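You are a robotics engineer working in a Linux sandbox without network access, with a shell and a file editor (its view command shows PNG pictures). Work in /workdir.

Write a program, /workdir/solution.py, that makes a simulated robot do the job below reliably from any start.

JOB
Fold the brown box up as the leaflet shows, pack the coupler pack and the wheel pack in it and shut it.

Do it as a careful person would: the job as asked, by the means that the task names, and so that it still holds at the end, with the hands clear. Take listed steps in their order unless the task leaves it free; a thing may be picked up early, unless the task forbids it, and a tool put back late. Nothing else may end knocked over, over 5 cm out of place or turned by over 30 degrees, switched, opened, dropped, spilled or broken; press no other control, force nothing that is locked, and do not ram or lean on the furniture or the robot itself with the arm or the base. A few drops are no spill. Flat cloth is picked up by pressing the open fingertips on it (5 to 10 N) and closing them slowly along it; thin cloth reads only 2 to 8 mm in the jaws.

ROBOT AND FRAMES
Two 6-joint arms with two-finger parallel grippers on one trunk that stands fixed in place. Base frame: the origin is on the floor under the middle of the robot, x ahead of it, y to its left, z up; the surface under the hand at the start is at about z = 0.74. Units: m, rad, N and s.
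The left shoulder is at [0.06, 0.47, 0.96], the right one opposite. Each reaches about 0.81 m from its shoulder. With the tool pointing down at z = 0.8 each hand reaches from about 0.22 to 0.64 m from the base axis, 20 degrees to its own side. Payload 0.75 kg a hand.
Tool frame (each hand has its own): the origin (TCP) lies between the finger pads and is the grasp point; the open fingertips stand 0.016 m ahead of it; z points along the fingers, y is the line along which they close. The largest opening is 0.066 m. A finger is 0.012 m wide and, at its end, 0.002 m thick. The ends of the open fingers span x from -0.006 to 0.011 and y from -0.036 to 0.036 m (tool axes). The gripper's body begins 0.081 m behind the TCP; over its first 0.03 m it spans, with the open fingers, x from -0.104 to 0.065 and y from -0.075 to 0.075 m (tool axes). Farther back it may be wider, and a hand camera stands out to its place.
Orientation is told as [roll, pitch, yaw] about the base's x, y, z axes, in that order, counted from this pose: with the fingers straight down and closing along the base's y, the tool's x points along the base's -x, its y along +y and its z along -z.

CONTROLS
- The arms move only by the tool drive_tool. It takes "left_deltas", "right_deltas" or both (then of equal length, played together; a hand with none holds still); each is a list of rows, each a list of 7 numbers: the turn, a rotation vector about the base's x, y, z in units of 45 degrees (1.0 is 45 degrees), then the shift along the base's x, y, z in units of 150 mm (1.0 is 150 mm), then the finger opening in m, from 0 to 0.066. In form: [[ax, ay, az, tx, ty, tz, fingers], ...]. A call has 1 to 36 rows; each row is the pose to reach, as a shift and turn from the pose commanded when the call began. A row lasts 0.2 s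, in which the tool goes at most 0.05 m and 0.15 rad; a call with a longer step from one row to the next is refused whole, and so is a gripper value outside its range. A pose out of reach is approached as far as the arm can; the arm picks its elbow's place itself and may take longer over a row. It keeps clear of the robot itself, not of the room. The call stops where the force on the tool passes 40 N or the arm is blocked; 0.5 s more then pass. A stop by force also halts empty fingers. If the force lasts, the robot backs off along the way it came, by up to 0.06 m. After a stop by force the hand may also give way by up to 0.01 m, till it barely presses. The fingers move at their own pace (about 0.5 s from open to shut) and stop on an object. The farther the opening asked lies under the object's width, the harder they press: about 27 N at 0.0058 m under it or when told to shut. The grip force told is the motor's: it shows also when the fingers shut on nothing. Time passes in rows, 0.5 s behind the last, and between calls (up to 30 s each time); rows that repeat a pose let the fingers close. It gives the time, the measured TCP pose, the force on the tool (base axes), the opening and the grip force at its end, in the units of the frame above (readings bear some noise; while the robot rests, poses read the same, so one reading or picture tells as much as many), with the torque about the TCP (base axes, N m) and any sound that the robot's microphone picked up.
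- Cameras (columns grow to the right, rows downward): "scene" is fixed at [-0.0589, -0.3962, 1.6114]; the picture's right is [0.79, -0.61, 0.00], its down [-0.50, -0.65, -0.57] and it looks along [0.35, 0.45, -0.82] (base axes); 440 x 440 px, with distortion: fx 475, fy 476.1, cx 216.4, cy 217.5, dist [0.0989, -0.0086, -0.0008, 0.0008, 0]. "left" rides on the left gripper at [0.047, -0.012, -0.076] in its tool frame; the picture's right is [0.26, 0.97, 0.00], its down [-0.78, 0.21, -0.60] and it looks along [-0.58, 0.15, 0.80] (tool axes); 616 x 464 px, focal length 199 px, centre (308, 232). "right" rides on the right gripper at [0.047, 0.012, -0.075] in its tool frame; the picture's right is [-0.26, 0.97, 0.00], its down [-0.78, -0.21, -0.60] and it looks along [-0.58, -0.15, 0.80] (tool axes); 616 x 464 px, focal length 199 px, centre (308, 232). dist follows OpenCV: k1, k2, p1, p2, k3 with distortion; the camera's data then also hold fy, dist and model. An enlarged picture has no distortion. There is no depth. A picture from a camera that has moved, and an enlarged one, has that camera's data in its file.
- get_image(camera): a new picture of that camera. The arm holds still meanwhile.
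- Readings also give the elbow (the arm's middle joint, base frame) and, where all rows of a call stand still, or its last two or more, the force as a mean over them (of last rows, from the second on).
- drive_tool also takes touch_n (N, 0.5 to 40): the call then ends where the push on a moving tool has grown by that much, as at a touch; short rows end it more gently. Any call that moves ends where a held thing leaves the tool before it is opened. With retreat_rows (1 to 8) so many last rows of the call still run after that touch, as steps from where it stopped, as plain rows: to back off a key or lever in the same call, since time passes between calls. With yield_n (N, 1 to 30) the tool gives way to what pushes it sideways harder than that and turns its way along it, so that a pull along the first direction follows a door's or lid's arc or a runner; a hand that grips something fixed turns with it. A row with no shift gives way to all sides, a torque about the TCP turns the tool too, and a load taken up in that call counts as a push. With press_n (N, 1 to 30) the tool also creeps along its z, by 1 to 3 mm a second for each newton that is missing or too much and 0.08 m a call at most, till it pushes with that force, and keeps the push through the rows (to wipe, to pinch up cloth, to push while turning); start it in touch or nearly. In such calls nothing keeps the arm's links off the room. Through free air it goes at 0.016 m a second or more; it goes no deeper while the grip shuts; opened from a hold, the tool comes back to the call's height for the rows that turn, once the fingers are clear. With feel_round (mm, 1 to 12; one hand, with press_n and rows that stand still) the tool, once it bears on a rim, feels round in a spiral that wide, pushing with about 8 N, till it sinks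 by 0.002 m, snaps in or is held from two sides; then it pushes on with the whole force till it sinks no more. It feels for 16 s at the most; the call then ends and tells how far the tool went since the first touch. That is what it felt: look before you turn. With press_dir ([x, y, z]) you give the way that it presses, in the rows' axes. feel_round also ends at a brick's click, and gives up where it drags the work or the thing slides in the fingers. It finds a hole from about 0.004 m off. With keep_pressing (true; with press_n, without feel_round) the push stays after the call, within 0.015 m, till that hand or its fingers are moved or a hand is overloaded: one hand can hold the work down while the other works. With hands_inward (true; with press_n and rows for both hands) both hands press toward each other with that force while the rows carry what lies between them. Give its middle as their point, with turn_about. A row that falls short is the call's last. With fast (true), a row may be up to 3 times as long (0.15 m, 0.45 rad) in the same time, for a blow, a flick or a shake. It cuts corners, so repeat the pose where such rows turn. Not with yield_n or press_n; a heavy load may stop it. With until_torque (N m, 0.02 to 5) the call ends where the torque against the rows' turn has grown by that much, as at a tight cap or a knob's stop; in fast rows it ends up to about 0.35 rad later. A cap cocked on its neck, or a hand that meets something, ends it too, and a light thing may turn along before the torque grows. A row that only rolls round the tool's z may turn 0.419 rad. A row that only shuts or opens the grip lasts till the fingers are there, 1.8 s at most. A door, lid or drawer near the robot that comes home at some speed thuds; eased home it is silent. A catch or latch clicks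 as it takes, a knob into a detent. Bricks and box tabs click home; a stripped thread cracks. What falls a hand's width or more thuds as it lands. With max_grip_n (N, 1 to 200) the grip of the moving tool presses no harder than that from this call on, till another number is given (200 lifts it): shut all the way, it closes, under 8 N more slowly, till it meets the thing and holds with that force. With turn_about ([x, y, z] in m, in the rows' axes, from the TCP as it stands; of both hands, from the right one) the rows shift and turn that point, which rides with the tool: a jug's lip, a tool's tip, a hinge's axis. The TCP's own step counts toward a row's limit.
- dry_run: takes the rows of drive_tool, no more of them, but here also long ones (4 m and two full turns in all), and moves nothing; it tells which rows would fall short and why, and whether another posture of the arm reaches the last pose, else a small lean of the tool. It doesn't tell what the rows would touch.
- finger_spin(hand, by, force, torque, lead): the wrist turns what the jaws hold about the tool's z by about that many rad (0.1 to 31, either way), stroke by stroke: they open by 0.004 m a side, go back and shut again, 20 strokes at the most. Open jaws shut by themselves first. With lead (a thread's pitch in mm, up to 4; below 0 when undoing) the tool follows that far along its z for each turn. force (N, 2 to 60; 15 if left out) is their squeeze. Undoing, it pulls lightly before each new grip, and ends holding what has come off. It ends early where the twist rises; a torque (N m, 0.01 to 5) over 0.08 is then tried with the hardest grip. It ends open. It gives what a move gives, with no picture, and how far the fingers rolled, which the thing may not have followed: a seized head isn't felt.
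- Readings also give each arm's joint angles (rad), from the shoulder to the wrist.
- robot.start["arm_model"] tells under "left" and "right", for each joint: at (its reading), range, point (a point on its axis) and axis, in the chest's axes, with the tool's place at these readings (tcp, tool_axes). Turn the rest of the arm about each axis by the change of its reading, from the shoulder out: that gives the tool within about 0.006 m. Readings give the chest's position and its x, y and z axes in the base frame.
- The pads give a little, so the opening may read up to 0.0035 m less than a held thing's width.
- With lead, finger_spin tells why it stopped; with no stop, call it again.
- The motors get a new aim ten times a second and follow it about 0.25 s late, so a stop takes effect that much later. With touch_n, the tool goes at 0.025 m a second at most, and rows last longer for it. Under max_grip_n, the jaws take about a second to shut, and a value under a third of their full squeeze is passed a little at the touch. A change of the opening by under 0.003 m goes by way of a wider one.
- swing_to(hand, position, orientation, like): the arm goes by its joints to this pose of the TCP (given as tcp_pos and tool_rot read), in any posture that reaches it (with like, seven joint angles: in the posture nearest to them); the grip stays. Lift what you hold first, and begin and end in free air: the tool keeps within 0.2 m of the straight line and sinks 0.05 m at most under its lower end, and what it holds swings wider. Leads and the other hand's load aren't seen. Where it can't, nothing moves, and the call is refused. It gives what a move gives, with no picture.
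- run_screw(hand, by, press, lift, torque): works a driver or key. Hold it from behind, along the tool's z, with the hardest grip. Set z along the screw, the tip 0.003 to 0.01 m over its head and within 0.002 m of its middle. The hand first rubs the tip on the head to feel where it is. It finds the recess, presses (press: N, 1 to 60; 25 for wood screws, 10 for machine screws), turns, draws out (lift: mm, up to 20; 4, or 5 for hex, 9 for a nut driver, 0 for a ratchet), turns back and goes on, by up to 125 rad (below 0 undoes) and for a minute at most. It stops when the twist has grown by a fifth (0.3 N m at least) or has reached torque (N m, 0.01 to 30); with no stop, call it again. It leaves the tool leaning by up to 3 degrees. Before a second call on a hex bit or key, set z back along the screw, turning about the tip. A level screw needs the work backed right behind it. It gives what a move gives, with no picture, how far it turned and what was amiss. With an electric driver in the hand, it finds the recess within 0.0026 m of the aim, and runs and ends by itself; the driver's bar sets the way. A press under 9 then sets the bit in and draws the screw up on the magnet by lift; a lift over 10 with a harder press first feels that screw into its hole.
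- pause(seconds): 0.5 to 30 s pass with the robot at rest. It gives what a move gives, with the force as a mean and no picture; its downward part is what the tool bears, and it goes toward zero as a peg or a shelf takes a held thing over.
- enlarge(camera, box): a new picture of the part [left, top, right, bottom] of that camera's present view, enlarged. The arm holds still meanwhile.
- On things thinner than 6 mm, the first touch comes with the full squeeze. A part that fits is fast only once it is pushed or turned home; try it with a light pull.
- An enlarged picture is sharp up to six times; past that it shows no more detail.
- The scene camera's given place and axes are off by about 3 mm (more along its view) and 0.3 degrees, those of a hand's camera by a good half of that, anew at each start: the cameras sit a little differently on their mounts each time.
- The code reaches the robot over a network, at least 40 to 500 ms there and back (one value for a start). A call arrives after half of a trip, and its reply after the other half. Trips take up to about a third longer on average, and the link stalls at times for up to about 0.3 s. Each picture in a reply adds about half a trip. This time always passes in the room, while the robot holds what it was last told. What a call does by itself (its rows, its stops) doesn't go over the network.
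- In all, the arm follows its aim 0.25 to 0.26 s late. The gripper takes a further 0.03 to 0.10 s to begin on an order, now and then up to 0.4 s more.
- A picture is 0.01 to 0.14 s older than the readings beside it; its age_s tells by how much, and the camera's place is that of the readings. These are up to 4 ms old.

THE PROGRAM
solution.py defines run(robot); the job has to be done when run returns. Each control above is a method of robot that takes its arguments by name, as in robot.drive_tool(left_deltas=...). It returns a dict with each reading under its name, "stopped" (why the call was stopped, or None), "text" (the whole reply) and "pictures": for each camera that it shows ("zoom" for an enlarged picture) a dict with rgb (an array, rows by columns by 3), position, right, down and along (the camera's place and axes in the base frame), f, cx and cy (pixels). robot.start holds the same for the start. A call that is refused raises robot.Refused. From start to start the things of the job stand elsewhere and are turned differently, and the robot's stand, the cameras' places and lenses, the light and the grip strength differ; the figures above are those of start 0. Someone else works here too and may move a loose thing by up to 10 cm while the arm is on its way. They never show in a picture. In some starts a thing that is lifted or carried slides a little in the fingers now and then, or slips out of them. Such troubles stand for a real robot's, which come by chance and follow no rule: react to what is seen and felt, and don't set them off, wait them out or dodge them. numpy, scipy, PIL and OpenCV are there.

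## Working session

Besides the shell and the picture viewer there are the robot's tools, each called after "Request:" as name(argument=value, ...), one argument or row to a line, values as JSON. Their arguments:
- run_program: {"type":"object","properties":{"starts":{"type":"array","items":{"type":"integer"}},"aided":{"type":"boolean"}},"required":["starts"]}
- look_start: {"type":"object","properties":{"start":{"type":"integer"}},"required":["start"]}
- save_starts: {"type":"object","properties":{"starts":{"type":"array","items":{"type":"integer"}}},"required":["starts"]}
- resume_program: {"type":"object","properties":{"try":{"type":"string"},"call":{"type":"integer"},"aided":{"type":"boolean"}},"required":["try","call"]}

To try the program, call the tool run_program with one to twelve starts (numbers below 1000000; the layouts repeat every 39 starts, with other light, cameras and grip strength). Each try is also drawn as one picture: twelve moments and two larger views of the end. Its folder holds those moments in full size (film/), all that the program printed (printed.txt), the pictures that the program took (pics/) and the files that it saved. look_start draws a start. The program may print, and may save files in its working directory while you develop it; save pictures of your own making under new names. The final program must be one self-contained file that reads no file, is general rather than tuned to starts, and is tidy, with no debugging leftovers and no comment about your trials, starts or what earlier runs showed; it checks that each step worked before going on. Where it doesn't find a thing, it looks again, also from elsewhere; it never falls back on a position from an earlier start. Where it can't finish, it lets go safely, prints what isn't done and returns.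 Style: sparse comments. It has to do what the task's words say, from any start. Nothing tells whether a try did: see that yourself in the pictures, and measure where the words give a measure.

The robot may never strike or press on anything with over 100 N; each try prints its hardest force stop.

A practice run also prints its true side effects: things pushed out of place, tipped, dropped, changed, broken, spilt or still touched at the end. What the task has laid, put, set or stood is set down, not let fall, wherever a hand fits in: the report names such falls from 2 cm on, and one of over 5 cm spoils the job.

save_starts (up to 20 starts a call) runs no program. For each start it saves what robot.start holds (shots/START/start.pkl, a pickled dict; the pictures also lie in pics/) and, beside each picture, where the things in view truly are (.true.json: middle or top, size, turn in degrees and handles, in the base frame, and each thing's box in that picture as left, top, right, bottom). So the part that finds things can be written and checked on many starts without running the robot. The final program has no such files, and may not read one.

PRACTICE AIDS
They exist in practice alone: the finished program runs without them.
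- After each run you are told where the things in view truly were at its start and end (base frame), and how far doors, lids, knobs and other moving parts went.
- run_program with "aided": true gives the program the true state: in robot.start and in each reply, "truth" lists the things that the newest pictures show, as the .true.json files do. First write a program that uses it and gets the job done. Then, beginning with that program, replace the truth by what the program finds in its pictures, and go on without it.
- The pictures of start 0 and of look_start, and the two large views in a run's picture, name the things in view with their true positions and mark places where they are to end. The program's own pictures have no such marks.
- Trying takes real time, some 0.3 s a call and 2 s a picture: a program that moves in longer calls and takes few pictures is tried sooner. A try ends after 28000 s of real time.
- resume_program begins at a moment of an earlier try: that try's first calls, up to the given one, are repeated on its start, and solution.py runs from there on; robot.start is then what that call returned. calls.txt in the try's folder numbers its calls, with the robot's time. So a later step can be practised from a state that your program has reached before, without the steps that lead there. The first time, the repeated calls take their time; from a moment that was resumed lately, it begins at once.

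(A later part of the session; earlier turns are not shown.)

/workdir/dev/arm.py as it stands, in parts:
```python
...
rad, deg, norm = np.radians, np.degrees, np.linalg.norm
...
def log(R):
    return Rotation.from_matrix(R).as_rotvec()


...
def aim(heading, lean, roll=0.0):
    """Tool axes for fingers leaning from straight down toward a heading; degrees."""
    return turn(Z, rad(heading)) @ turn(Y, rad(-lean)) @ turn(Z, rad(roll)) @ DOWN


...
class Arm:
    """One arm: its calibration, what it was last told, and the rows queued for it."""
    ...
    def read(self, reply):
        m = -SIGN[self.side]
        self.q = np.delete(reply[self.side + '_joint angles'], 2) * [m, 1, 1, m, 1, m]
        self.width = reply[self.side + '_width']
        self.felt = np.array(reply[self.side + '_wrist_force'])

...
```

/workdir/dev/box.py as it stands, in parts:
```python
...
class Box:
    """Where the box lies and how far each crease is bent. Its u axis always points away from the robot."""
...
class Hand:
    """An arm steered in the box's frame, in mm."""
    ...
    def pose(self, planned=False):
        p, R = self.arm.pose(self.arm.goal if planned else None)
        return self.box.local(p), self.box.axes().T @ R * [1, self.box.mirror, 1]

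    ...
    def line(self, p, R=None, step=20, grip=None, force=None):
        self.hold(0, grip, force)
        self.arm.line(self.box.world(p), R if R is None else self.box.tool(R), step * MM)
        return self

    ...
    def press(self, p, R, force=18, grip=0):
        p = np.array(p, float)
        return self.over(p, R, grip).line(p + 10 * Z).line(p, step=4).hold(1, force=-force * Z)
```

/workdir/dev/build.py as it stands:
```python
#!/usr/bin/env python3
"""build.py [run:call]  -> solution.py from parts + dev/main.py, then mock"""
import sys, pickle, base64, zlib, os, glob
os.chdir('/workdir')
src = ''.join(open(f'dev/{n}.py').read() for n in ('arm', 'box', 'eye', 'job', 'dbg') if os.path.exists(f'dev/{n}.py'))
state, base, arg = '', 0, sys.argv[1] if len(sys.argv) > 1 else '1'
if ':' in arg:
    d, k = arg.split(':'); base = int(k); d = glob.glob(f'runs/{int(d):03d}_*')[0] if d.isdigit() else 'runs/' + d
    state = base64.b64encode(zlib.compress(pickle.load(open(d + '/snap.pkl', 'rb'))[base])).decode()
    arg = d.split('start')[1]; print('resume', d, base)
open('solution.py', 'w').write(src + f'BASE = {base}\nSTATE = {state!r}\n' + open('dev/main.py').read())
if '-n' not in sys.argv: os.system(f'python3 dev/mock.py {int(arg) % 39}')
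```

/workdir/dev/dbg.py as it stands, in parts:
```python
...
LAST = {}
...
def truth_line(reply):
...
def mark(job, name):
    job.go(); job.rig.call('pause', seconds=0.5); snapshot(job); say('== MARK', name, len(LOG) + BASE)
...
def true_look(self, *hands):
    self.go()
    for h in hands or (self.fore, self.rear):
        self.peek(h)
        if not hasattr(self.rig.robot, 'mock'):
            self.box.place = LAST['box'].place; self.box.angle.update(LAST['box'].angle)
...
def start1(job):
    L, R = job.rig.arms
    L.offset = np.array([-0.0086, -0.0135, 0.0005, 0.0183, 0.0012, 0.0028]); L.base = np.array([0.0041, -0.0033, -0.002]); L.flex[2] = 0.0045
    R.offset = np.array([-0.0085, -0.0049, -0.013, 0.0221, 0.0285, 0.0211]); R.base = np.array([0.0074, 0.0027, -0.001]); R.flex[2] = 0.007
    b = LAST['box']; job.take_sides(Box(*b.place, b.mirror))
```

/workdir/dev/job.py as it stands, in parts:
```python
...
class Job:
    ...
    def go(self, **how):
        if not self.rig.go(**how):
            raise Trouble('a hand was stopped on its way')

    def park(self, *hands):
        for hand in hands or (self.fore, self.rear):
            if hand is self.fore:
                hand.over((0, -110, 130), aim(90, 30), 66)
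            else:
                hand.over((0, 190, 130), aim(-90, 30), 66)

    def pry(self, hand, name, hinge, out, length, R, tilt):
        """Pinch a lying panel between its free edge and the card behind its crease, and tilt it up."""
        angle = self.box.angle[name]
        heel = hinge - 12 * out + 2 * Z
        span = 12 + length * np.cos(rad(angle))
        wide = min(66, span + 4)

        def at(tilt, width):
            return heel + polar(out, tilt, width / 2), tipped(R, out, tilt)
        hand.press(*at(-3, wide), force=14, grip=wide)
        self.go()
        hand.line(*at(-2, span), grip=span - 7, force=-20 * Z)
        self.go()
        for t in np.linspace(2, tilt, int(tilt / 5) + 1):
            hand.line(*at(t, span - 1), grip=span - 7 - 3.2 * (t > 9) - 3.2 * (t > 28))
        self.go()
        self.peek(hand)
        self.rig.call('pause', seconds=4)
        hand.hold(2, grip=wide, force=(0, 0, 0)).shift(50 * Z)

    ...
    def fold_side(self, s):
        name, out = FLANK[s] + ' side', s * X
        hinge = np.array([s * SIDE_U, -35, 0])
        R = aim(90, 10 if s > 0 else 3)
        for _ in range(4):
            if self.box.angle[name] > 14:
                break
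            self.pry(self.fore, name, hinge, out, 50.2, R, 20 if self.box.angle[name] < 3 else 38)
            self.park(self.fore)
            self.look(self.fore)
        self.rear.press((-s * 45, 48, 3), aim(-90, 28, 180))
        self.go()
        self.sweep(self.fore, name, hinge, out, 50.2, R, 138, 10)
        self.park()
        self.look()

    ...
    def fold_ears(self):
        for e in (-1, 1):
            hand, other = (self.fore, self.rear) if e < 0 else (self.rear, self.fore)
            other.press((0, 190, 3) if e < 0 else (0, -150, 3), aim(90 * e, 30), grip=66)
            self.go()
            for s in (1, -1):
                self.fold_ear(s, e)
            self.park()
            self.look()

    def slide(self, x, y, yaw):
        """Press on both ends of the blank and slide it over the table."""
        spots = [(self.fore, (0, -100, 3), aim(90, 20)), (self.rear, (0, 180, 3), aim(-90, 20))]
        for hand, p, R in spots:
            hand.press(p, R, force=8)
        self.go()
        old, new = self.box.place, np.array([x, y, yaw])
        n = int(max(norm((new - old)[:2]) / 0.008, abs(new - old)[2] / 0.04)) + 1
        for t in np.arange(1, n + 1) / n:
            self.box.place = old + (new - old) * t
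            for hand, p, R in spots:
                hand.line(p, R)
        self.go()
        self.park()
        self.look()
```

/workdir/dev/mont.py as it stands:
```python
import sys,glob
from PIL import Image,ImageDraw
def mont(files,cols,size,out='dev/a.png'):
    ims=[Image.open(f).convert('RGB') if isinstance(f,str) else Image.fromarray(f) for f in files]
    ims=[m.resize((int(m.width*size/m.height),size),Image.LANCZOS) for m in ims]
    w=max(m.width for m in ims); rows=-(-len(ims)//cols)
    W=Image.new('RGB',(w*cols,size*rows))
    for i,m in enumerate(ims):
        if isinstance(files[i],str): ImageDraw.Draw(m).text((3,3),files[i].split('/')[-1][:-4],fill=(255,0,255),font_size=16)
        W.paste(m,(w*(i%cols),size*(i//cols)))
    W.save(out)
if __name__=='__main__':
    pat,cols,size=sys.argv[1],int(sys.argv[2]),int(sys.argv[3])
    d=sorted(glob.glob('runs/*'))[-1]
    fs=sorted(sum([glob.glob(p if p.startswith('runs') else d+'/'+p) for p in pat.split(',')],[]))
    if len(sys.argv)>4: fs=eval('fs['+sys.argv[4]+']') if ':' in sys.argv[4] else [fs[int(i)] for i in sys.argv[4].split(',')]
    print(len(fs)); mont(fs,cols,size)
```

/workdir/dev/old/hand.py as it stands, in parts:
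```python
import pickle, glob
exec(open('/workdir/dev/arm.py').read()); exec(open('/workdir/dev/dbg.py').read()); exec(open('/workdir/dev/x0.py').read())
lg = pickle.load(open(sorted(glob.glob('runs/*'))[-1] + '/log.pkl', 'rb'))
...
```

```bash
cd /workdir && cat > dev/lg.py <<'EOF'
import pickle, glob, sys, os
exec(''.join(open(f'/workdir/dev/{n}.py').read() for n in ('arm', 'box', 'eye', 'job', 'dbg') if os.path.exists(f'/workdir/dev/{n}.py')))
def load(n=None):
    d = glob.glob(f'/workdir/runs/{n:03d}_*')[0] if isinstance(n, int) else '/workdir/runs/' + n if n else sorted(glob.glob('/workdir/runs/*'))[-1]
    return pickle.load(open(d + '/log.pkl', 'rb'))
def arm_at(e, side):
    a = Arm.__new__(Arm); vars(a).update(e[3][side]); return a
EOF
python3 - <<'EOF'
exec(open('/workdir/dev/lg.py').read())
L=load(23)
for i,e in enumerate(L[:27]):
    truth_line(e[2])
    if i+1 in (10,11,17,18,24,25):
        a=arm_at(e,'right'); h=Hand(a,LAST['box']); p,R=h.pose(); y=R[:,1]*np.sign(R[0,1])*a.width*500
        print(i+1,p-y,p+y,deg(np.arcsin(y[2]/norm(y))).round(1),((a.q-a.goal)*1000).round())
for n,ks in((17,(2,4)),(18,(1,2)),(11,(2,4))):
  L2=load(n)
  for k in ks:
    a.read(L2[k-1][2]); b=Box(.357,-.009,rad(-7.7),1); p,R=Hand(a,b).pose(); y=R[:,1]*np.sign(R[0,1])*a.width*500
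    print(n,k,p-y,p+y,deg(np.arcsin(y[2]/norm(y))).round(1))
EOF
```

```text
10 [ 86.6 -32.3   2.6] [152.4 -29.2  -0.4] -2.6 [  7.  -5.   7. -12.  -3.   7.]
11 [ 89.5 -33.3   2.8] [147.9 -31.2   1.2] -1.5 [  5. -14.  22. -16.  -9.  16.]
17 [ 94.3 -30.8   2.3] [159.7 -27.6  -0.5] -2.5 [ 4. -5.  8. -9. -8.  4.]
18 [ 94.3 -30.3   2.6] [148.4 -27.8   0.9] -1.7 [  8. -10.  15. -13.  -4.  12.]
24 [ 96.5 -28.1   2.1] [162.3 -24.1  -0.9] -2.6 [ 6. -3.  5. -9. -5.  4.]
25 [ 96.3 -28.    2.6] [150.8 -25.    1. ] -1.7 [ 10. -12.  19. -13.  -6.  12.]
17 2 [ 83.3 -29.1   2.5] [148.8 -29.4  -0.5] -2.6
17 4 [ 87.1 -29.4   2. ] [145.7 -29.5  -0.6] -2.5
18 1 [ 83.1 -29.4   2.5] [148.6 -29.7  -0.4] -2.6
18 2 [ 86.  -31.1   3.2] [144.7 -32.1   1.7] -1.5
11 2 [85.3 -9.   3.3] [150.8  -9.5   1.3] -1.7
11 4 [89.1 -9.6  3. ] [147.4 -10.2   1.3] -1.7
```

```bash
cd /workdir && python3 - <<'EOF'
s=open('dev/dbg.py').read()
s=s.replace("if not hasattr(self.rig.robot, 'mock'):","if type(self.rig.robot).__name__ != 'Mock':")
open('dev/dbg.py','w').write(s)
s=open('dev/job.py').read()
s=s.replace("""        hand.press(*at(-3, wide), force=14, grip=wide)
        self.go()
        hand.line(*at(-2, span), grip=span - 7, force=-20 * Z)
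        self.go()
        for t in np.linspace(2, tilt, int(tilt / 5) + 1):
            hand.line(*at(t, span - 1), grip=span - 7 - 3.2 * (t > 9) - 3.2 * (t > 28))""","""        hand.press(*at(-3.4, wide), force=14, grip=wide)
        self.go()
        hand.line(*at(-3.3, wide), grip=span - 8)
        self.go()
        for t in np.linspace(0, tilt, int(tilt / 5) + 1):
            hand.line(*at(t, wide), grip=span - 8 - 3.2 * (t > 12) - 3.2 * (t > 32), force=-26 * Z)""")
s=s.replace("R = aim(90, 10 if s > 0 else 3)","R = aim(90, 2)")
s=s.replace("(0, -100, 3)","(0, -100, 5)").replace("(0, 180, 3)","(0, 180, 5)").replace("48, 3)","48, 5)").replace("(0, 190, 3)","(0, 190, 5)").replace("(0, -150, 3)","(0, -150, 5)")
open('dev/job.py','w').write(s)
EOF
cat > dev/main.py <<'EOF'
Job.look = true_look
def main(job):
    start1(job)
    job.park(); job.look()
    job.slide(0.40, -0.075, rad(5))
    mark(job, 'placed')
    job.fold_side(-1); mark(job, 'side'); job.fold_side(1)
    mark(job, 'sides')
    job.slide(0.375, 0, 0)
    job.fold_ears()
    mark(job, 'ears')
EOF
dev/build.py
```

```text
fold_side/sweep:386 hands -0@15/16
fold_side/pry:363 stretch -0@14/23 leaf55 -21@21/23
fold_side/pry:365 leaf55 -21@0/1
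fold_side/pry:368 leaf55 -14@0/5
fold_side/sweep:380 leaf55 -15@20/21
fold_side/sweep:386 leaf55 -6@0/16 hands -0@15/16
fold_ears/fold_ear:420 platform -2@30/67
fold_ears/fold_ear:420 platform -2@30/66
mock ok, 319 s
```

```bash
cd /workdir && ls . dev && wc -l dev/*.py && cat dev/arm.py
```

```text
.:
dev
pics
runs
shots
solution.py
start0

dev:
a.png
arm.py
b.png
box.py
build.py
cal.pkl
cal.py
cal2.py
dbg.py
fing.py
geo.py
job.py
kin.py
lg.py
lib0.py
main.py
mock.py
mont.py
old
ov.py
ov0.png
ov12.png
ov24.png
ov36.png
top.py
v.sh
x0.py
  212 dev/arm.py
  110 dev/box.py
   12 dev/build.py
   63 dev/cal.py
   32 dev/cal2.py
   94 dev/dbg.py
   21 dev/fing.py
   30 dev/geo.py
  129 dev/job.py
   46 dev/kin.py
    7 dev/lg.py
   82 dev/lib0.py
   11 dev/main.py
   57 dev/mock.py
   17 dev/mont.py
   14 dev/ov.py
   25 dev/top.py
   31 dev/x0.py
  993 total
import cv2
import numpy as np
from scipy.spatial.transform import Rotation

SIDES = ('left', 'right')
SIGN = {'left': 1.0, 'right': -1.0}
X, Y, Z = np.eye(3)
DOWN = np.diag([-1.0, 1.0, -1.0])
MM = 1e-3
OPEN = 0.066
rad, deg, norm = np.radians, np.degrees, np.linalg.norm

AXES = (Z, Y, Y, Z, Y, Z)
LINKS = np.array([[0, 0, 0], [0.0595, 0, 0.3], [0, 0, 0.2], [0, 0, 0.1], [0, 0, 0.1048], [0, 0, 0.095]])
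UPPER, FORE, HAND, KINK = np.hypot(0.0595, 0.3), 0.3, 0.1998, np.arctan2(0.0595, 0.3)
LOW = np.array([-3.0, -1.75, 0.3, -3.0, -1.78, -3.0])
HIGH = np.array([3.0, 1.2, 2.95, 3.0, 2.15, 3.0])
TIP = np.array([0.004, 0, 0.016])
SAG = np.array([0, 3.95, 2.5, 5.0, 10.0, 0]) * 1e-3
STICK = np.array([3.0, 7.0, 4.0, 4.5, 4.5, 3.0]) * 1e-3
STICK_LOAD = np.array([0, 1.9, 1.6, 0, 3.5, 0]) * 1e-3
SOFT = np.array([6.0, 3.8, 4.4, 25.0, 25.0, 25.0]) * 1e-3


class Trouble(Exception):
    pass


def turn(axis, a):
    x, y, z = axis
    K = np.array([[0, -z, y], [z, 0, -x], [-y, x, 0]])
    return np.eye(3) + np.sin(a) * K + (1 - np.cos(a)) * K @ K


def exp(v):
    a = norm(v)
    return turn(np.asarray(v) / a, a) if a > 1e-12 else np.eye(3)


def log(R):
    return Rotation.from_matrix(R).as_rotvec()


def wrap(a):
    return (a + np.pi) % (2 * np.pi) - np.pi


def aim(heading, lean, roll=0.0):
    """Tool axes for fingers leaning from straight down toward a heading; degrees."""
    return turn(Z, rad(heading)) @ turn(Y, rad(-lean)) @ turn(Z, rad(roll)) @ DOWN


def shoulder(side):
    return np.array([0.06, 0.47 * SIGN[side], 0.96])


def chain(side, q):
    p, R, points, axes = shoulder(side), np.eye(3), [], []
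    for axis, a, link in zip(AXES, q, LINKS):
        points.append(p)
        axes.append(R @ axis)
        R = R @ turn(axis, a)
        p = p + R @ link
    return p, R, np.array(points), np.array(axes)


def gravity(side, q):
    _, R, P, A = chain(side, q)
    mass = np.array([0, 0.8, 0.32, 0.41, 0.12, 0.65])
    at = np.array([P[0], (P[1] + 2 * P[2]) / 3, (P[2] + P[3]) / 2, (P[3] + P[4]) / 2, (P[4] + P[5]) / 2, P[5] - 0.01 * R[:, 0]])
    lever = np.cumsum((mass[:, None] * at)[::-1], 0)[::-1] - np.cumsum(mass[::-1])[::-1, None] * P
    return 9.81 * (A[:, 1] * lever[:, 0] - A[:, 0] * lever[:, 1])


def postures(side, p, R):
    w = p - HAND * R[:, 2] - shoulder(side)
    c = (w @ w - UPPER ** 2 - FORE ** 2) / (2 * UPPER * FORE)
    if abs(c) > 1:
        return []
    bend = np.arccos(c)
    waist = np.arctan2(w[1], w[0])
    lift = np.arctan2(np.hypot(w[0], w[1]), w[2]) - np.arctan2(FORE * np.sin(bend), UPPER + FORE * c)
    M = (turn(Z, waist) @ turn(Y, lift + bend)).T @ R
    a, b, c = np.arctan2(M[1, 2], M[0, 2]), np.arccos(np.clip(M[2, 2], -1, 1)), np.arctan2(M[2, 1], -M[2, 0])
    both = [np.array([waist, lift - KINK, bend + KINK, *w]) for w in ((a, b, c), (wrap(a + np.pi), -b, wrap(c + np.pi)))]
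    return [q for q in both if np.all(q > LOW) and np.all(q < HIGH)]


class Arm:
    """One arm: its calibration, what it was last told, and the rows queued for it."""

    def __init__(self, side, reply):
        self.side = side
        self.offset, self.base = np.zeros(6), np.zeros(3)
        self.flex = np.array([0, 0, 0.004, 0, 0, 0])
        self.read(reply)
        self.sent = chain(side, self.q - SAG * gravity(side, self.q))[:2]
        self.goal, self.way = self.q, np.zeros(6)
        self.grip, self.force = float(np.clip(self.width, 0, OPEN)), np.zeros(3)
        self.rows = []

    def read(self, reply):
        m = -SIGN[self.side]
        self.q = np.delete(reply[self.side + '_joint angles'], 2) * [m, 1, 1, m, 1, m]
        self.width = reply[self.side + '_width']
        self.felt = np.array(reply[self.side + '_wrist_force'])

    def pose(self, q=None):
        """True place of the point between the fingertips, and the tool's axes."""
        q = self.q if q is None else q
        p, R = chain(self.side, q + self.offset + self.flex * gravity(self.side, q))[:2]
        return p + self.base + R @ TIP, R

    def options(self, p, R):
        return [q - self.offset - self.flex * gravity(self.side, q) for q in postures(self.side, p - R @ TIP - self.base, R)]

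    def solve(self, p, R, bend=0):
        found = [q for q in self.options(p, R) if q[4] * bend >= 0]
        if not found:
            raise Trouble(f'the {self.side} hand cannot reach {np.round(p, 3)}')
        return min(found, key=lambda q: norm(q - self.goal))

    def add(self, q):
        self.rows.append((q, self.grip, self.force))
        self.goal = q

    def hold(self, n=1, grip=None, force=None):
        self.grip = self.grip if grip is None else grip
        self.force = self.force if force is None else np.array(force, float)
        for _ in range(n):
            self.add(self.goal)
        return self

    def line(self, p, R=None, step=0.02, grip=None, force=None):
        self.hold(0, grip, force)
        p0, R0 = self.pose(self.goal)
        spin = np.zeros(3) if R is None else log(R @ R0.T)
        n = int(max(norm(p - p0) / step, norm(spin) / 0.12)) + 1
        for t in np.arange(1, n + 1) / n:
            self.add(self.solve(p0 + (p - p0) * t, exp(spin * t) @ R0))
        return self

    def shift(self, by, **how):
        return self.line(self.pose(self.goal)[0] + by, **how)

    def swing(self, p, R, bend=0, grip=None):
        self.hold(0, grip, (0, 0, 0))
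        q0, q1 = self.goal, self.solve(np.array(p, float), R, bend)
        n = int(np.max(abs(q1 - q0) / [0.07, 0.07, 0.09, 0.2, 0.12, 0.25])) + 1
        for t in np.arange(1, n + 1) / n:
            self.add(q0 + (q1 - q0) * t)
        return self

    def orders(self, last):
        """Poses to command for the queued rows, led by the joints' sag and friction."""
        out = []
        for q, grip, force in self.rows:
            self.way = np.clip(self.way + (q - last) / 0.002, -1, 1)
            last = q
            g = gravity(self.side, q)
            p, R, P, A = chain(self.side, q)
            push = SOFT * (np.cross(A, p + R @ TIP - P) @ force)
            out.append((*chain(self.side, q - SAG * g + self.way * (STICK + STICK_LOAD * abs(g)) + push)[:2], grip))
        self.rows = []
        return out


class Rig:
    def __init__(self, robot):
        self.robot = robot
        self.arms = self.left, self.right = [Arm(s, robot.start) for s in SIDES]
        self.heard = ''

    def call(self, name, **args):
        reply = getattr(self.robot, name)(**args)
        if 'left_tcp_pos' in reply:
            for arm in self.arms:
                arm.read(reply)
        return reply

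    def sync(self):
        n = max(len(arm.rows) for arm in self.arms)
        for arm in self.arms:
            arm.hold(n - len(arm.rows))

    def go(self, **how):
        """Play the queued rows of both arms; False if the robot stopped them."""
        busy = [arm for arm in self.arms if arm.rows]
        if len(busy) == 2:
            self.sync()
        last, rows = [arm.sent for arm in busy], []
        for row in zip(*[arm.orders(getattr(arm, 'was', arm.q)) for arm in busy]):
            moves = [(p - p0, log(R @ R0.T)) for (p, R, _), (p0, R0) in zip(row, last)]
            n = int(max(max(norm(d) / 0.049, norm(w) / 0.148) for d, w in moves)) + 1
            for t in np.arange(1, n + 1) / n:
                rows.append([(p0 + d * t, exp(w * t) @ R0, r[2]) for (d, w), (p0, R0), r in zip(moves, last, row)])
            last = [r[:2] for r in row]
        self.heard = ''
        for k in range(0, len(rows), 36):
            args = dict(how)
            for arm, part in zip(busy, zip(*rows[k:k + 36])):
                p0, R0 = arm.sent
                args[arm.side + '_deltas'] = [np.r_[log(R @ R0.T) / rad(45), (p - p0) / 0.15, grip].tolist() for p, R, grip in part]
                arm.sent, arm.was = part[-1][:2], arm.goal
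            reply = self.call('drive_tool', **args)
            self.heard += reply['text']
            if reply['stopped'] or 'out of reach' in reply['text']:
                for arm in busy:
                    arm.sent = chain(arm.side, arm.q)[:2]
                    arm.goal = arm.was = arm.q
                return False
        return True
```

```bash
cd /workdir && cat dev/box.py dev/job.py
```

```text
TABLE = 0.74
SIDE_U, EAR_V, FRONT_V, BACK_V, LID_V, WING_U, FLAP_V = 96.6, 65.7, -69.2, 69.1, 120.1, 92.0, 248.1


def both_halves(half):
    return half + [(-u, v) for u, v in half[::-1]]


def cut_blank():
    """name: (parent, point on the crease, outward direction, outline); mm, v toward the lid."""
    panels = {
        'floor': (None, (0, 0), (1, 0), both_halves([(SIDE_U, FRONT_V), (SIDE_U, BACK_V)])),
        'front': ('floor', (0, FRONT_V), (0, -1), both_halves([(97.5, -120.2), (97.5, FRONT_V)])),
        'top': ('front', (0, -120.2), (0, -1), both_halves([(93.2, -126.9), (93.5, -120.2)])),
        'inner': ('top', (0, -126.9), (0, -1),
                  both_halves([(37, -174), (37, -177), (70, -177), (70, -174), (91, -174), (93.2, -126.9)])),
        'back': ('floor', (0, BACK_V), (0, 1), both_halves([(96.3, BACK_V), (96.3, LID_V)])),
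        'lid': ('back', (0, LID_V), (0, 1), both_halves([(WING_U, LID_V), (WING_U, FLAP_V)])),
        'flap': ('lid', (0, FLAP_V), (0, 1), both_halves([(86.5, FLAP_V), (75, 290)])),
    }
    for s, name in ((1, 'far'), (-1, 'near')):
        def flip(points, e=1):
            return [(s * u, e * v) for u, v in points][::s * e]
        panels[name + ' side'] = ('floor', (s * SIDE_U, 0), (s, 0),
                                  flip([(SIDE_U, -EAR_V), (146.8, -EAR_V), (146.8, EAR_V), (SIDE_U, EAR_V)]))
        for e, end in ((-1, ' front ear'), (1, ' back ear')):
            panels[name + end] = (name + ' side', (0, e * EAR_V), (0, e),
                                  flip([(99.5, EAR_V), (145, EAR_V), (145, 104), (135.5, 124), (99.5, 124)], e))
        panels[name + ' wing'] = ('lid', (s * WING_U, 0), (s, 0),
                                  flip([(WING_U, 127), (104, 131), (118, 144), (134.5, 173), (134.5, 224), (WING_U, 241)]))
    return panels


PANELS = cut_blank()
FLANK = {1: 'far', -1: 'near'}


class Box:
    """Where the box lies and how far each crease is bent. Its u axis always points away from the robot."""

    def __init__(self, x, y, yaw, mirror):
        self.place, self.mirror = np.array([x, y, yaw], float), mirror
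        self.angle = dict.fromkeys(PANELS, 0.0)

    def axes(self):
        return turn(Z, self.place[2]) * [1, self.mirror, 1]

    def world(self, p):
        return np.asarray(p) * MM @ self.axes().T + [*self.place[:2], TABLE]

    def local(self, p):
        return (np.asarray(p) - [*self.place[:2], TABLE]) @ self.axes() / MM

    def tool(self, R):
        return self.axes() @ R * [1, self.mirror, 1]

    def frames(self):
        out = {None: (np.eye(3), np.zeros(3))}
        for name, (parent, at, way, _) in PANELS.items():
            R0, t0 = out[parent]
            R, at = turn((way[1], -way[0], 0), rad(self.angle[name])), np.array([*at, 1.5])
            out[name] = R0 @ R, t0 + R0 @ (at - R @ at)
        return out


class Hand:
    """An arm steered in the box's frame, in mm."""

    def __init__(self, arm, box):
        self.arm, self.box = arm, box

    def pose(self, planned=False):
        p, R = self.arm.pose(self.arm.goal if planned else None)
        return self.box.local(p), self.box.axes().T @ R * [1, self.box.mirror, 1]

    def follows(self, path):
        """Whether the arm can pass through these poses without changing posture."""
        try:
            q = np.array([self.arm.solve(self.box.world(p), self.box.tool(R), 1) for p, R in path])
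        except Trouble:
            return False
        return np.all(abs(np.diff(q, axis=0)) < 1.5) and np.all(abs(q[:, 5]) < 2.85)

    def hold(self, n=1, grip=None, force=None):
        self.arm.hold(n, grip if grip is None else min(grip * MM, OPEN), force if force is None else self.box.axes() @ force)
        return self

    def line(self, p, R=None, step=20, grip=None, force=None):
        self.hold(0, grip, force)
        self.arm.line(self.box.world(p), R if R is None else self.box.tool(R), step * MM)
        return self

    def shift(self, by, **how):
        return self.line(self.pose(True)[0] + by, **how)

    def rise(self, z=85, grip=None):
        p = self.pose(True)[0]
        return self.line([p[0], p[1], z], grip=grip, force=(0, 0, 0)) if p[2] < z - 3 else self

    def over(self, p, R, grip=None, z=85):
        """Travel above the work to a point over p."""
        self.rise(z).hold(0, grip)
        self.arm.swing(self.box.world([p[0], p[1], max(z, p[2])]), self.box.tool(R), 1)
        return self

    def press(self, p, R, force=18, grip=0):
        p = np.array(p, float)
        return self.over(p, R, grip).line(p + 10 * Z).line(p, step=4).hold(1, force=-force * Z)


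def tipped(R, out, angle):
    """Tool axes turned the way a panel that points along `out` turns as it folds."""
    return turn(np.cross(out, Z), rad(angle)) @ R


def polar(out, angle, r):
    return r * (out * np.cos(rad(angle)) + Z * np.sin(rad(angle)))


class Job:
    def __init__(self, robot):
        self.rig = Rig(robot)

    def take_sides(self, box):
        self.box = box
        self.rear, self.fore = [Hand(arm, box) for arm in self.rig.arms[::box.mirror]]

    def go(self, **how):
        if not self.rig.go(**how):
            raise Trouble('a hand was stopped on its way')

    def park(self, *hands):
        for hand in hands or (self.fore, self.rear):
            if hand is self.fore:
                hand.over((0, -110, 130), aim(90, 30), 66)
            else:
                hand.over((0, 190, 130), aim(-90, 30), 66)

    def pry(self, hand, name, hinge, out, length, R, tilt):
        """Pinch a lying panel between its free edge and the card behind its crease, and tilt it up."""
        angle = self.box.angle[name]
        heel = hinge - 12 * out + 2 * Z
        span = 12 + length * np.cos(rad(angle))
        wide = min(66, span + 4)

        def at(tilt, width):
            return heel + polar(out, tilt, width / 2), tipped(R, out, tilt)
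        hand.press(*at(-3.4, wide), force=14, grip=wide)
        self.go()
        hand.line(*at(-3.3, wide), grip=span - 8)
        self.go()
        for t in np.linspace(0, tilt, int(tilt / 5) + 1):
            hand.line(*at(t, wide), grip=span - 8 - 3.2 * (t > 12) - 3.2 * (t > 32), force=-26 * Z)
        self.go()
        self.peek(hand)
        self.rig.call('pause', seconds=4)
        hand.hold(2, grip=wide, force=(0, 0, 0)).shift(50 * Z)

    def sweep(self, hand, name, hinge, out, length, R, top, seconds):
        """Push a panel round its crease with the outer finger."""
        angle = self.box.angle[name]
        centre = hinge - 33 * out + 1.5 * Z
        low = max(5, length * np.sin(rad(angle)) - 14)
        start = centre + (length * np.cos(rad(angle)) + 7) * out + low * Z
        hand.over(start, R, 66).line(start, step=12)
        self.go()
        r = length - 11
        for a in np.linspace(angle, top, int((top - angle) / 9) + 1):
            edge = polar(out, a, length)
            tip = edge - 2 * out + (np.clip(edge[2] - 14, low, r) - edge[2]) * Z if a < 90 else polar(out, a, r)
            hand.line(centre + tip, force=polar(out, a + 90, 1 + a / 45))
        self.go()
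        self.peek(hand)
        self.rig.call('pause', seconds=seconds)
        hand.line(centre + polar(out, 100, r), force=(0, 0, 0)).line(centre + polar(out, 60, r + 5)).rise()
        self.rig.sync()

    def fold_side(self, s):
        name, out = FLANK[s] + ' side', s * X
        hinge = np.array([s * SIDE_U, -35, 0])
        R = aim(90, 2)
        for _ in range(4):
            if self.box.angle[name] > 14:
                break
            self.pry(self.fore, name, hinge, out, 50.2, R, 20 if self.box.angle[name] < 3 else 38)
            self.park(self.fore)
            self.look(self.fore)
        self.rear.press((-s * 45, 48, 5), aim(-90, 28, 180))
        self.go()
        self.sweep(self.fore, name, hinge, out, 50.2, R, 138, 10)
        self.park()
        self.look()

    def fold_ear(self, s, e):
        hand = self.fore if e < 0 else self.rear
        hinge = np.array([s * SIDE_U, e * EAR_V, 26])
        for heading in (-90 * e, 90 * e):
            path = [(hinge + turn(Z, rad(a)) @ Y * 34 * e, aim(heading + a, 0)) for a in np.linspace(0, 150 * s * e, 16)]
            if hand.follows(path):
                break
        p, R = path[0]
        lean = 40 * np.cos(rad(self.box.angle[FLANK[s] + ' side'])) * s * X
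        hand.over(p + lean, R, 36).line(p + lean).line(p, grip=0).hold(2)
        for p, R in path:
            hand.line(p, R)
        self.peek(hand)
        self.rig.call('pause', seconds=6)
        for p, R in path[:8:-1]:
            hand.line(p, R)
        hand.hold(2, grip=30).rise()
        self.rig.sync()

    def fold_ears(self):
        for e in (-1, 1):
            hand, other = (self.fore, self.rear) if e < 0 else (self.rear, self.fore)
            other.press((0, 190, 5) if e < 0 else (0, -150, 5), aim(90 * e, 30), grip=66)
            self.go()
            for s in (1, -1):
                self.fold_ear(s, e)
            self.park()
            self.look()

    def slide(self, x, y, yaw):
        """Press on both ends of the blank and slide it over the table."""
        spots = [(self.fore, (0, -100, 5), aim(90, 20)), (self.rear, (0, 180, 5), aim(-90, 20))]
        for hand, p, R in spots:
            hand.press(p, R, force=8)
        self.go()
        old, new = self.box.place, np.array([x, y, yaw])
        n = int(max(norm((new - old)[:2]) / 0.008, abs(new - old)[2] / 0.04)) + 1
        for t in np.arange(1, n + 1) / n:
            self.box.place = old + (new - old) * t
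            for hand, p, R in spots:
                hand.line(p, R)
        self.go()
        self.park()
        self.look()
```

```bash
cd /workdir && cat dev/dbg.py dev/main.py dev/build.py dev/v.sh; cat dev/mock.py
```

```text
import pickle, time, traceback, base64, zlib, io
np.set_printoptions(precision=1, suppress=True, linewidth=200)
LOG, TRUTH, NOTES, SNAP = [], {}, [], {}
TN = {'far side': 'right side', 'near side': 'left side', 'far front ear': 'right front ear', 'near front ear': 'left front ear', 'far back ear': 'right back ear', 'near back ear': 'left back ear', 'front': 'front wall', 'top': 'wall top', 'inner': 'inner wall', 'back': 'back wall', 'lid': 'lid', 'far wing': 'right lid wing', 'near wing': 'left lid wing', 'flap': 'lid flap'}
SHORT = {k: ''.join(w[0] for w in k.split()) if ' ' in k else k for k in TN}
LAST = {}
JOB = []
def say(*a):
    NOTES.append(' '.join(str(x) for x in a))
def true_box(T):
    b = T.get('brown box')
    if not b: return None
    m = 1 if abs(b['yaw']) < 90 else -1
    box = Box(*b['centre'][:2], wrap(rad(b['yaw'] + 90 - 90 * m)), m)
    box.seen = set(); A, Bw = [np.array([0, 0, 1.5])], [b['centre']]
    ts = {}
    for k, n in TN.items():
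        if m < 0: n = n.replace('right', '#').replace('left', 'right').replace('#', 'left')
        t = TRUTH.get('brown box ' + n)
        if t: box.angle[k] = t['now']
        if 'brown box ' + n in T: box.seen.add(k); ts[k] = t
    F = box.frames()
    for k, t in ts.items():
        if 'ear' not in k and (PANELS[k][0] == 'floor' or PANELS[k][0] in ts):
            R, o = F[PANELS[k][0]]; A.append(R @ [PANELS[k][1][0], 184.1 if 'wing' in k else PANELS[k][1][1], 1.5] + o); Bw.append(t['pivot'])
    if len(A) > 3 and not b['tilt']:
        a, w = box.world(A)[:, :2], np.array(Bw)[:, :2]; a0, w0 = a - a.mean(0), w - w.mean(0)
        box.place[2] += np.clip((a0[:, 0] * w0[:, 1] - a0[:, 1] * w0[:, 0]).sum() / (a0 ** 2).sum(), -0.009, 0.009)
        box.place[:2] += np.clip((w - box.world(A)[:, :2]).mean(0), -0.0005, 0.0005)
    box.tilt = b['tilt']
    return box
def truth_line(reply):
    T = {t['name']: t for t in reply.get('truth', [])}
    TRUTH.update(T)
    b = true_box(T)
    if not b: return ''
    LAST['box'] = b
    ch = [k for k in TN if k in b.seen and abs(b.angle[k] - LAST.get(k, 0)) > 1.2]
    LAST.update({k: b.angle[k] for k in ch})
    return f"{b.place[0] * 1000:.0f} {b.place[1] * 1000:.0f} {deg(b.place[2]):.1f} " + (f't{b.tilt} ' if b.tilt else '') + ' '.join(f'{SHORT[k]}={b.angle[k]:.0f}' for k in ch)
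_call = Rig.call
def call(self, name, **args):
    r = _call(self, name, **args)
    LOG.append((name, args, r, {a.side: {k: v for k, v in vars(a).items() if k != 'rows'} for a in self.arms}))
    odd = [l[:130] for l in r['text'].split('\n') if not l.startswith(('left_', 'right_', 'chest', 'clock', 'taken', 'stops so far')) and 'joints allow' not in l]
    f = lambda v: ','.join(f'{x:.0f}' for x in v)
    if r['pictures']:
        say(' ', len(LOG) + BASE, 'pic', args['camera'][0], truth_line(r))
    elif odd or name != 'pause' and len(args.get('left_deltas', args.get('right_deltas', []))) < 36:
        say(len(LOG) + BASE, f"t{r.get('clock'):.0f}", *[f"{a.side[0]}: e {f((a.pose()[0] - a.pose(a.goal)[0]) * 1000)} F {f(a.felt)} w{a.width * 1000:.1f}/{r[a.side + '_grasp_force']:.0f}" + (' BRANCH' if abs(a.q - a.goal).max() > 0.6 else '') for a in self.arms if a.side + '_deltas' in args], *odd)
    return r
Rig.call = call
def snapshot(job):
    SNAP[len(LOG) + BASE] = pickle.dumps(([{k: v for k, v in vars(a).items()} for a in job.rig.arms], vars(job.box), {k: v for k, v in vars(job).items() if k not in ('rig', 'box', 'fore', 'rear')}, {k: v for k, v in LAST.items() if k != 'box'}, TRUTH))
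def mark(job, name):
    job.go(); job.rig.call('pause', seconds=0.5); snapshot(job); say('== MARK', name, len(LOG) + BASE)
def peek(self, hand):
    self.go()
    self.rig.call('get_image', camera=hand.arm.side if hand else 'scene')
Job.peek = peek
def true_look(self, *hands):
    self.go()
    for h in hands or (self.fore, self.rear):
        self.peek(h)
        if type(self.rig.robot).__name__ != 'Mock':
            self.box.place = LAST['box'].place; self.box.angle.update(LAST['box'].angle)
def zoom(job, p=(0, 30, 30), r=0.2):
    job.go()
    c = job.scene; d = job.box.world(p) - c['position']; z = d @ c['along']
    u, v, k = c['cx'] + c['f'] * (d @ c['right']) / z, c['cy'] + c['f'] * (d @ c['down']) / z, c['f'] * r / z
    job.rig.call('enlarge', camera='scene', box=[int(max(0, u - k)), int(max(0, v - k)), int(min(440, u + k)), int(min(440, v + k))])
Job.zoom = zoom
def run(robot):
    job = Job(robot); JOB.append(job)
    try:
        if STATE:
            arms, box, rest, last, truth = pickle.loads(zlib.decompress(base64.b64decode(STATE)))
            for a, d in zip(job.rig.arms, arms): vars(a).update(d)
            b = Box(0, 0, 0, 1); vars(b).update(box); job.take_sides(b); vars(job).update(rest); LAST.update(last); TRUTH.update(truth)
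        else:
            say(truth_line(robot.start))
            job.scene = {k: v for k, v in robot.start['pictures']['scene'].items() if k != 'rgb'}
        main(job)
    except Exception as e:
        tb = traceback.extract_tb(e.__traceback__)
        say('Traceback', ' '.join(f'{f.name}:{f.lineno}' for f in tb), '|', ([f.line for f in tb if f.name not in ('line', 'solve', 'swing', 'over', 'press', 'shift', 'rise', 'go')] or [''])[-1], '|', repr(e), *[a.goal.round(2).tolist() for a in job.rig.arms])
    pickle.dump(LOG, open('log.pkl', 'wb')); pickle.dump(SNAP, open('snap.pkl', 'wb'))
    open('notes.txt', 'w').write('\n'.join(NOTES) + '\n')
def start1(job):
    L, R = job.rig.arms
    L.offset = np.array([-0.0086, -0.0135, 0.0005, 0.0183, 0.0012, 0.0028]); L.base = np.array([0.0041, -0.0033, -0.002]); L.flex[2] = 0.0045
    R.offset = np.array([-0.0085, -0.0049, -0.013, 0.0221, 0.0285, 0.0211]); R.base = np.array([0.0074, 0.0027, -0.001]); R.flex[2] = 0.007
    b = LAST['box']; job.take_sides(Box(*b.place, b.mirror))
Job.look = true_look
def main(job):
    start1(job)
    job.park(); job.look()
    job.slide(0.40, -0.075, rad(5))
    mark(job, 'placed')
    job.fold_side(-1); mark(job, 'side'); job.fold_side(1)
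    mark(job, 'sides')
    job.slide(0.375, 0, 0)
    job.fold_ears()
    mark(job, 'ears')
#!/usr/bin/env python3
"""build.py [run:call]  -> solution.py from parts + dev/main.py, then mock"""
import sys, pickle, base64, zlib, os, glob
os.chdir('/workdir')
src = ''.join(open(f'dev/{n}.py').read() for n in ('arm', 'box', 'eye', 'job', 'dbg') if os.path.exists(f'dev/{n}.py'))
state, base, arg = '', 0, sys.argv[1] if len(sys.argv) > 1 else '1'
if ':' in arg:
    d, k = arg.split(':'); base = int(k); d = glob.glob(f'runs/{int(d):03d}_*')[0] if d.isdigit() else 'runs/' + d
    state = base64.b64encode(zlib.compress(pickle.load(open(d + '/snap.pkl', 'rb'))[base])).decode()
    arg = d.split('start')[1]; print('resume', d, base)
open('solution.py', 'w').write(src + f'BASE = {base}\nSTATE = {state!r}\n' + open('dev/main.py').read())
if '-n' not in sys.argv: os.system(f'python3 dev/mock.py {int(arg) % 39}')
#!/bin/bash
# usage: v.sh cols size [slice]
cd /workdir; date; d=$(ls -d runs/* | tail -1); cat $d/notes.txt | tr -s ' ' | cut -c1-260 | tail -${N:-90}
python3 dev/mont.py 'pics/*[1-9]_*.png,pics/*[1-9]0_*.png,pics/[1-9]00_*.png' ${1:-4} ${2:-330} $3
import sys, pickle, os, json, glob, numpy as np
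from scipy.spatial import cKDTree
os.makedirs('/tmp/mock', exist_ok=True)
S = {}; exec(compile(open('/workdir/solution.py').read(), '/workdir/solution.py', 'exec'), S)
src = sys.argv[1] if len(sys.argv) > 1 else '1'
start = pickle.load(open(f'/workdir/shots/{src}/start.pkl', 'rb'))
start['truth'] = sum([json.load(open(f))['things'] for f in glob.glob(f'/workdir/shots/{src}/pics/*.true.json')], [])
os.chdir('/tmp/mock')
def blk(x0, x1, y, d0, d1):
    return np.array(np.meshgrid(*[np.linspace(a, b, int(abs(b - a) / 11) + 2) for a, b in ((x0, x1), (-y, y), (-d0, -d1))])).reshape(3, -1).T
BODY = np.vstack([blk(-30, 22, 75, 92, 120), blk(-117, -70, 21, 108, 152), blk(-70, -30, 20, 130, 150), blk(38, 62, 25, 86, 108), blk(-38, 22, 22, 120, 160), blk(-35, 35, 35, 160, 235)])
def cloud(a, q, w):
    p, R = a.pose(q); f = [(x * (4 + 0.39 * min(d, 62)), s * (w * 500 + t * (2 + 0.37 * min(d, 62))), -d) for d in range(15, 91, 12) for x in (-1, 0, 1) for s in (-1, 1) for t in (0.15, 1)]
    P = S['chain'](a.side, q)[2]
    return p + np.vstack([f, BODY]) * 1e-3 @ R.T, np.linspace(P[4], P[2], 14)
WORST = {}
def check(rig):
    n = max(len(a.rows) for a in rig.arms)
    seq = [([r[:2] for r in a.rows] + [(a.goal, a.grip)] * n)[:n] for a in rig.arms]
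    who = [f.name for f in S['traceback'].extract_stack() if f.filename.endswith('solution.py') and f.name not in ('run', 'go', 'main', 'peek', 'true_look', 'look')]
    ln = [f.lineno for f in S['traceback'].extract_stack() if f.filename.endswith('solution.py') and f.name not in ('run', 'go', 'peek', 'true_look', 'look')][-1]
    w = {}
    for i in range(n):
        (A, fa), (B, fb) = [cloud(a, *s[i]) for a, s in zip(rig.arms, seq)]
        ta, tb = cKDTree(A), cKDTree(B); P = np.vstack([A, B])
        v = dict(hands=min(ta.query(B)[0].min(), ta.query(fb)[0].min() - 0.035, tb.query(fa)[0].min() - 0.035) - 0.02,
                 table=P[:, 2].min() - 0.742, platform=np.maximum(P[:, 0] - 0.178, P[:, 2] - 0.86).min(),
                 leaf55=(0.55 - (P[:, 0] - 0.36 * (P[:, 2] - 0.74)))[(P[:, 2] < 1.02) & (abs(P[:, 1]) < 0.3)].min(initial=1),
                 stretch=min(0.598 - np.linalg.norm(f[0] - S['shoulder'](a.side)) for f, a in zip((fa, fb), rig.arms)),
                 sing=(min(abs(s[i][0][4]) for s in seq) - 0.17) / 10)
        for k, x in v.items():
            if x < w.get(k, (0,))[0]: w[k] = (x, i)
    if w: WORST[f"{'/'.join(who)}:{ln} " + ' '.join(f'{k} {x * 1000:.0f}@{i}/{n}' for k, (x, i) in w.items())] = 1
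go = S['Rig'].go
def go2(self, **how): check(self); return go(self, **how)
S['Rig'].go = go2
class Mock:
    Refused = RuntimeError
    mock = True
    def __init__(s): s.start = start; s.t = 0
    def reply(s):
        r = dict(start); r.update(pictures={}, text='', stopped=None, clock=round(s.t, 1))
        for a in S['JOB'][0].rig.arms:
            m = -S['SIGN'][a.side]
            r[a.side + '_joint angles'] = np.insert(a.goal * [m, 1, 1, m, 1, m], 2, 0); r[a.side + '_width'] = a.grip
        return r
    def drive_tool(s, **a):
        s.t += 0.2 * len(a.get('left_deltas', a.get('right_deltas'))) + 0.7
        return s.reply()
    def pause(s, seconds): s.t += seconds; return s.reply()
    def get_image(s, camera, **a): return dict(pictures={camera: start['pictures'].get(camera)}, text='', truth=[])
    enlarge = get_image
m = Mock()
S['run'](m)
t = open('notes.txt').read()
print('\n'.join(WORST))
print(t[t.index('Traceback'):][-600:] if 'Traceback' in t else f'mock ok, {m.t:.0f} s')
```

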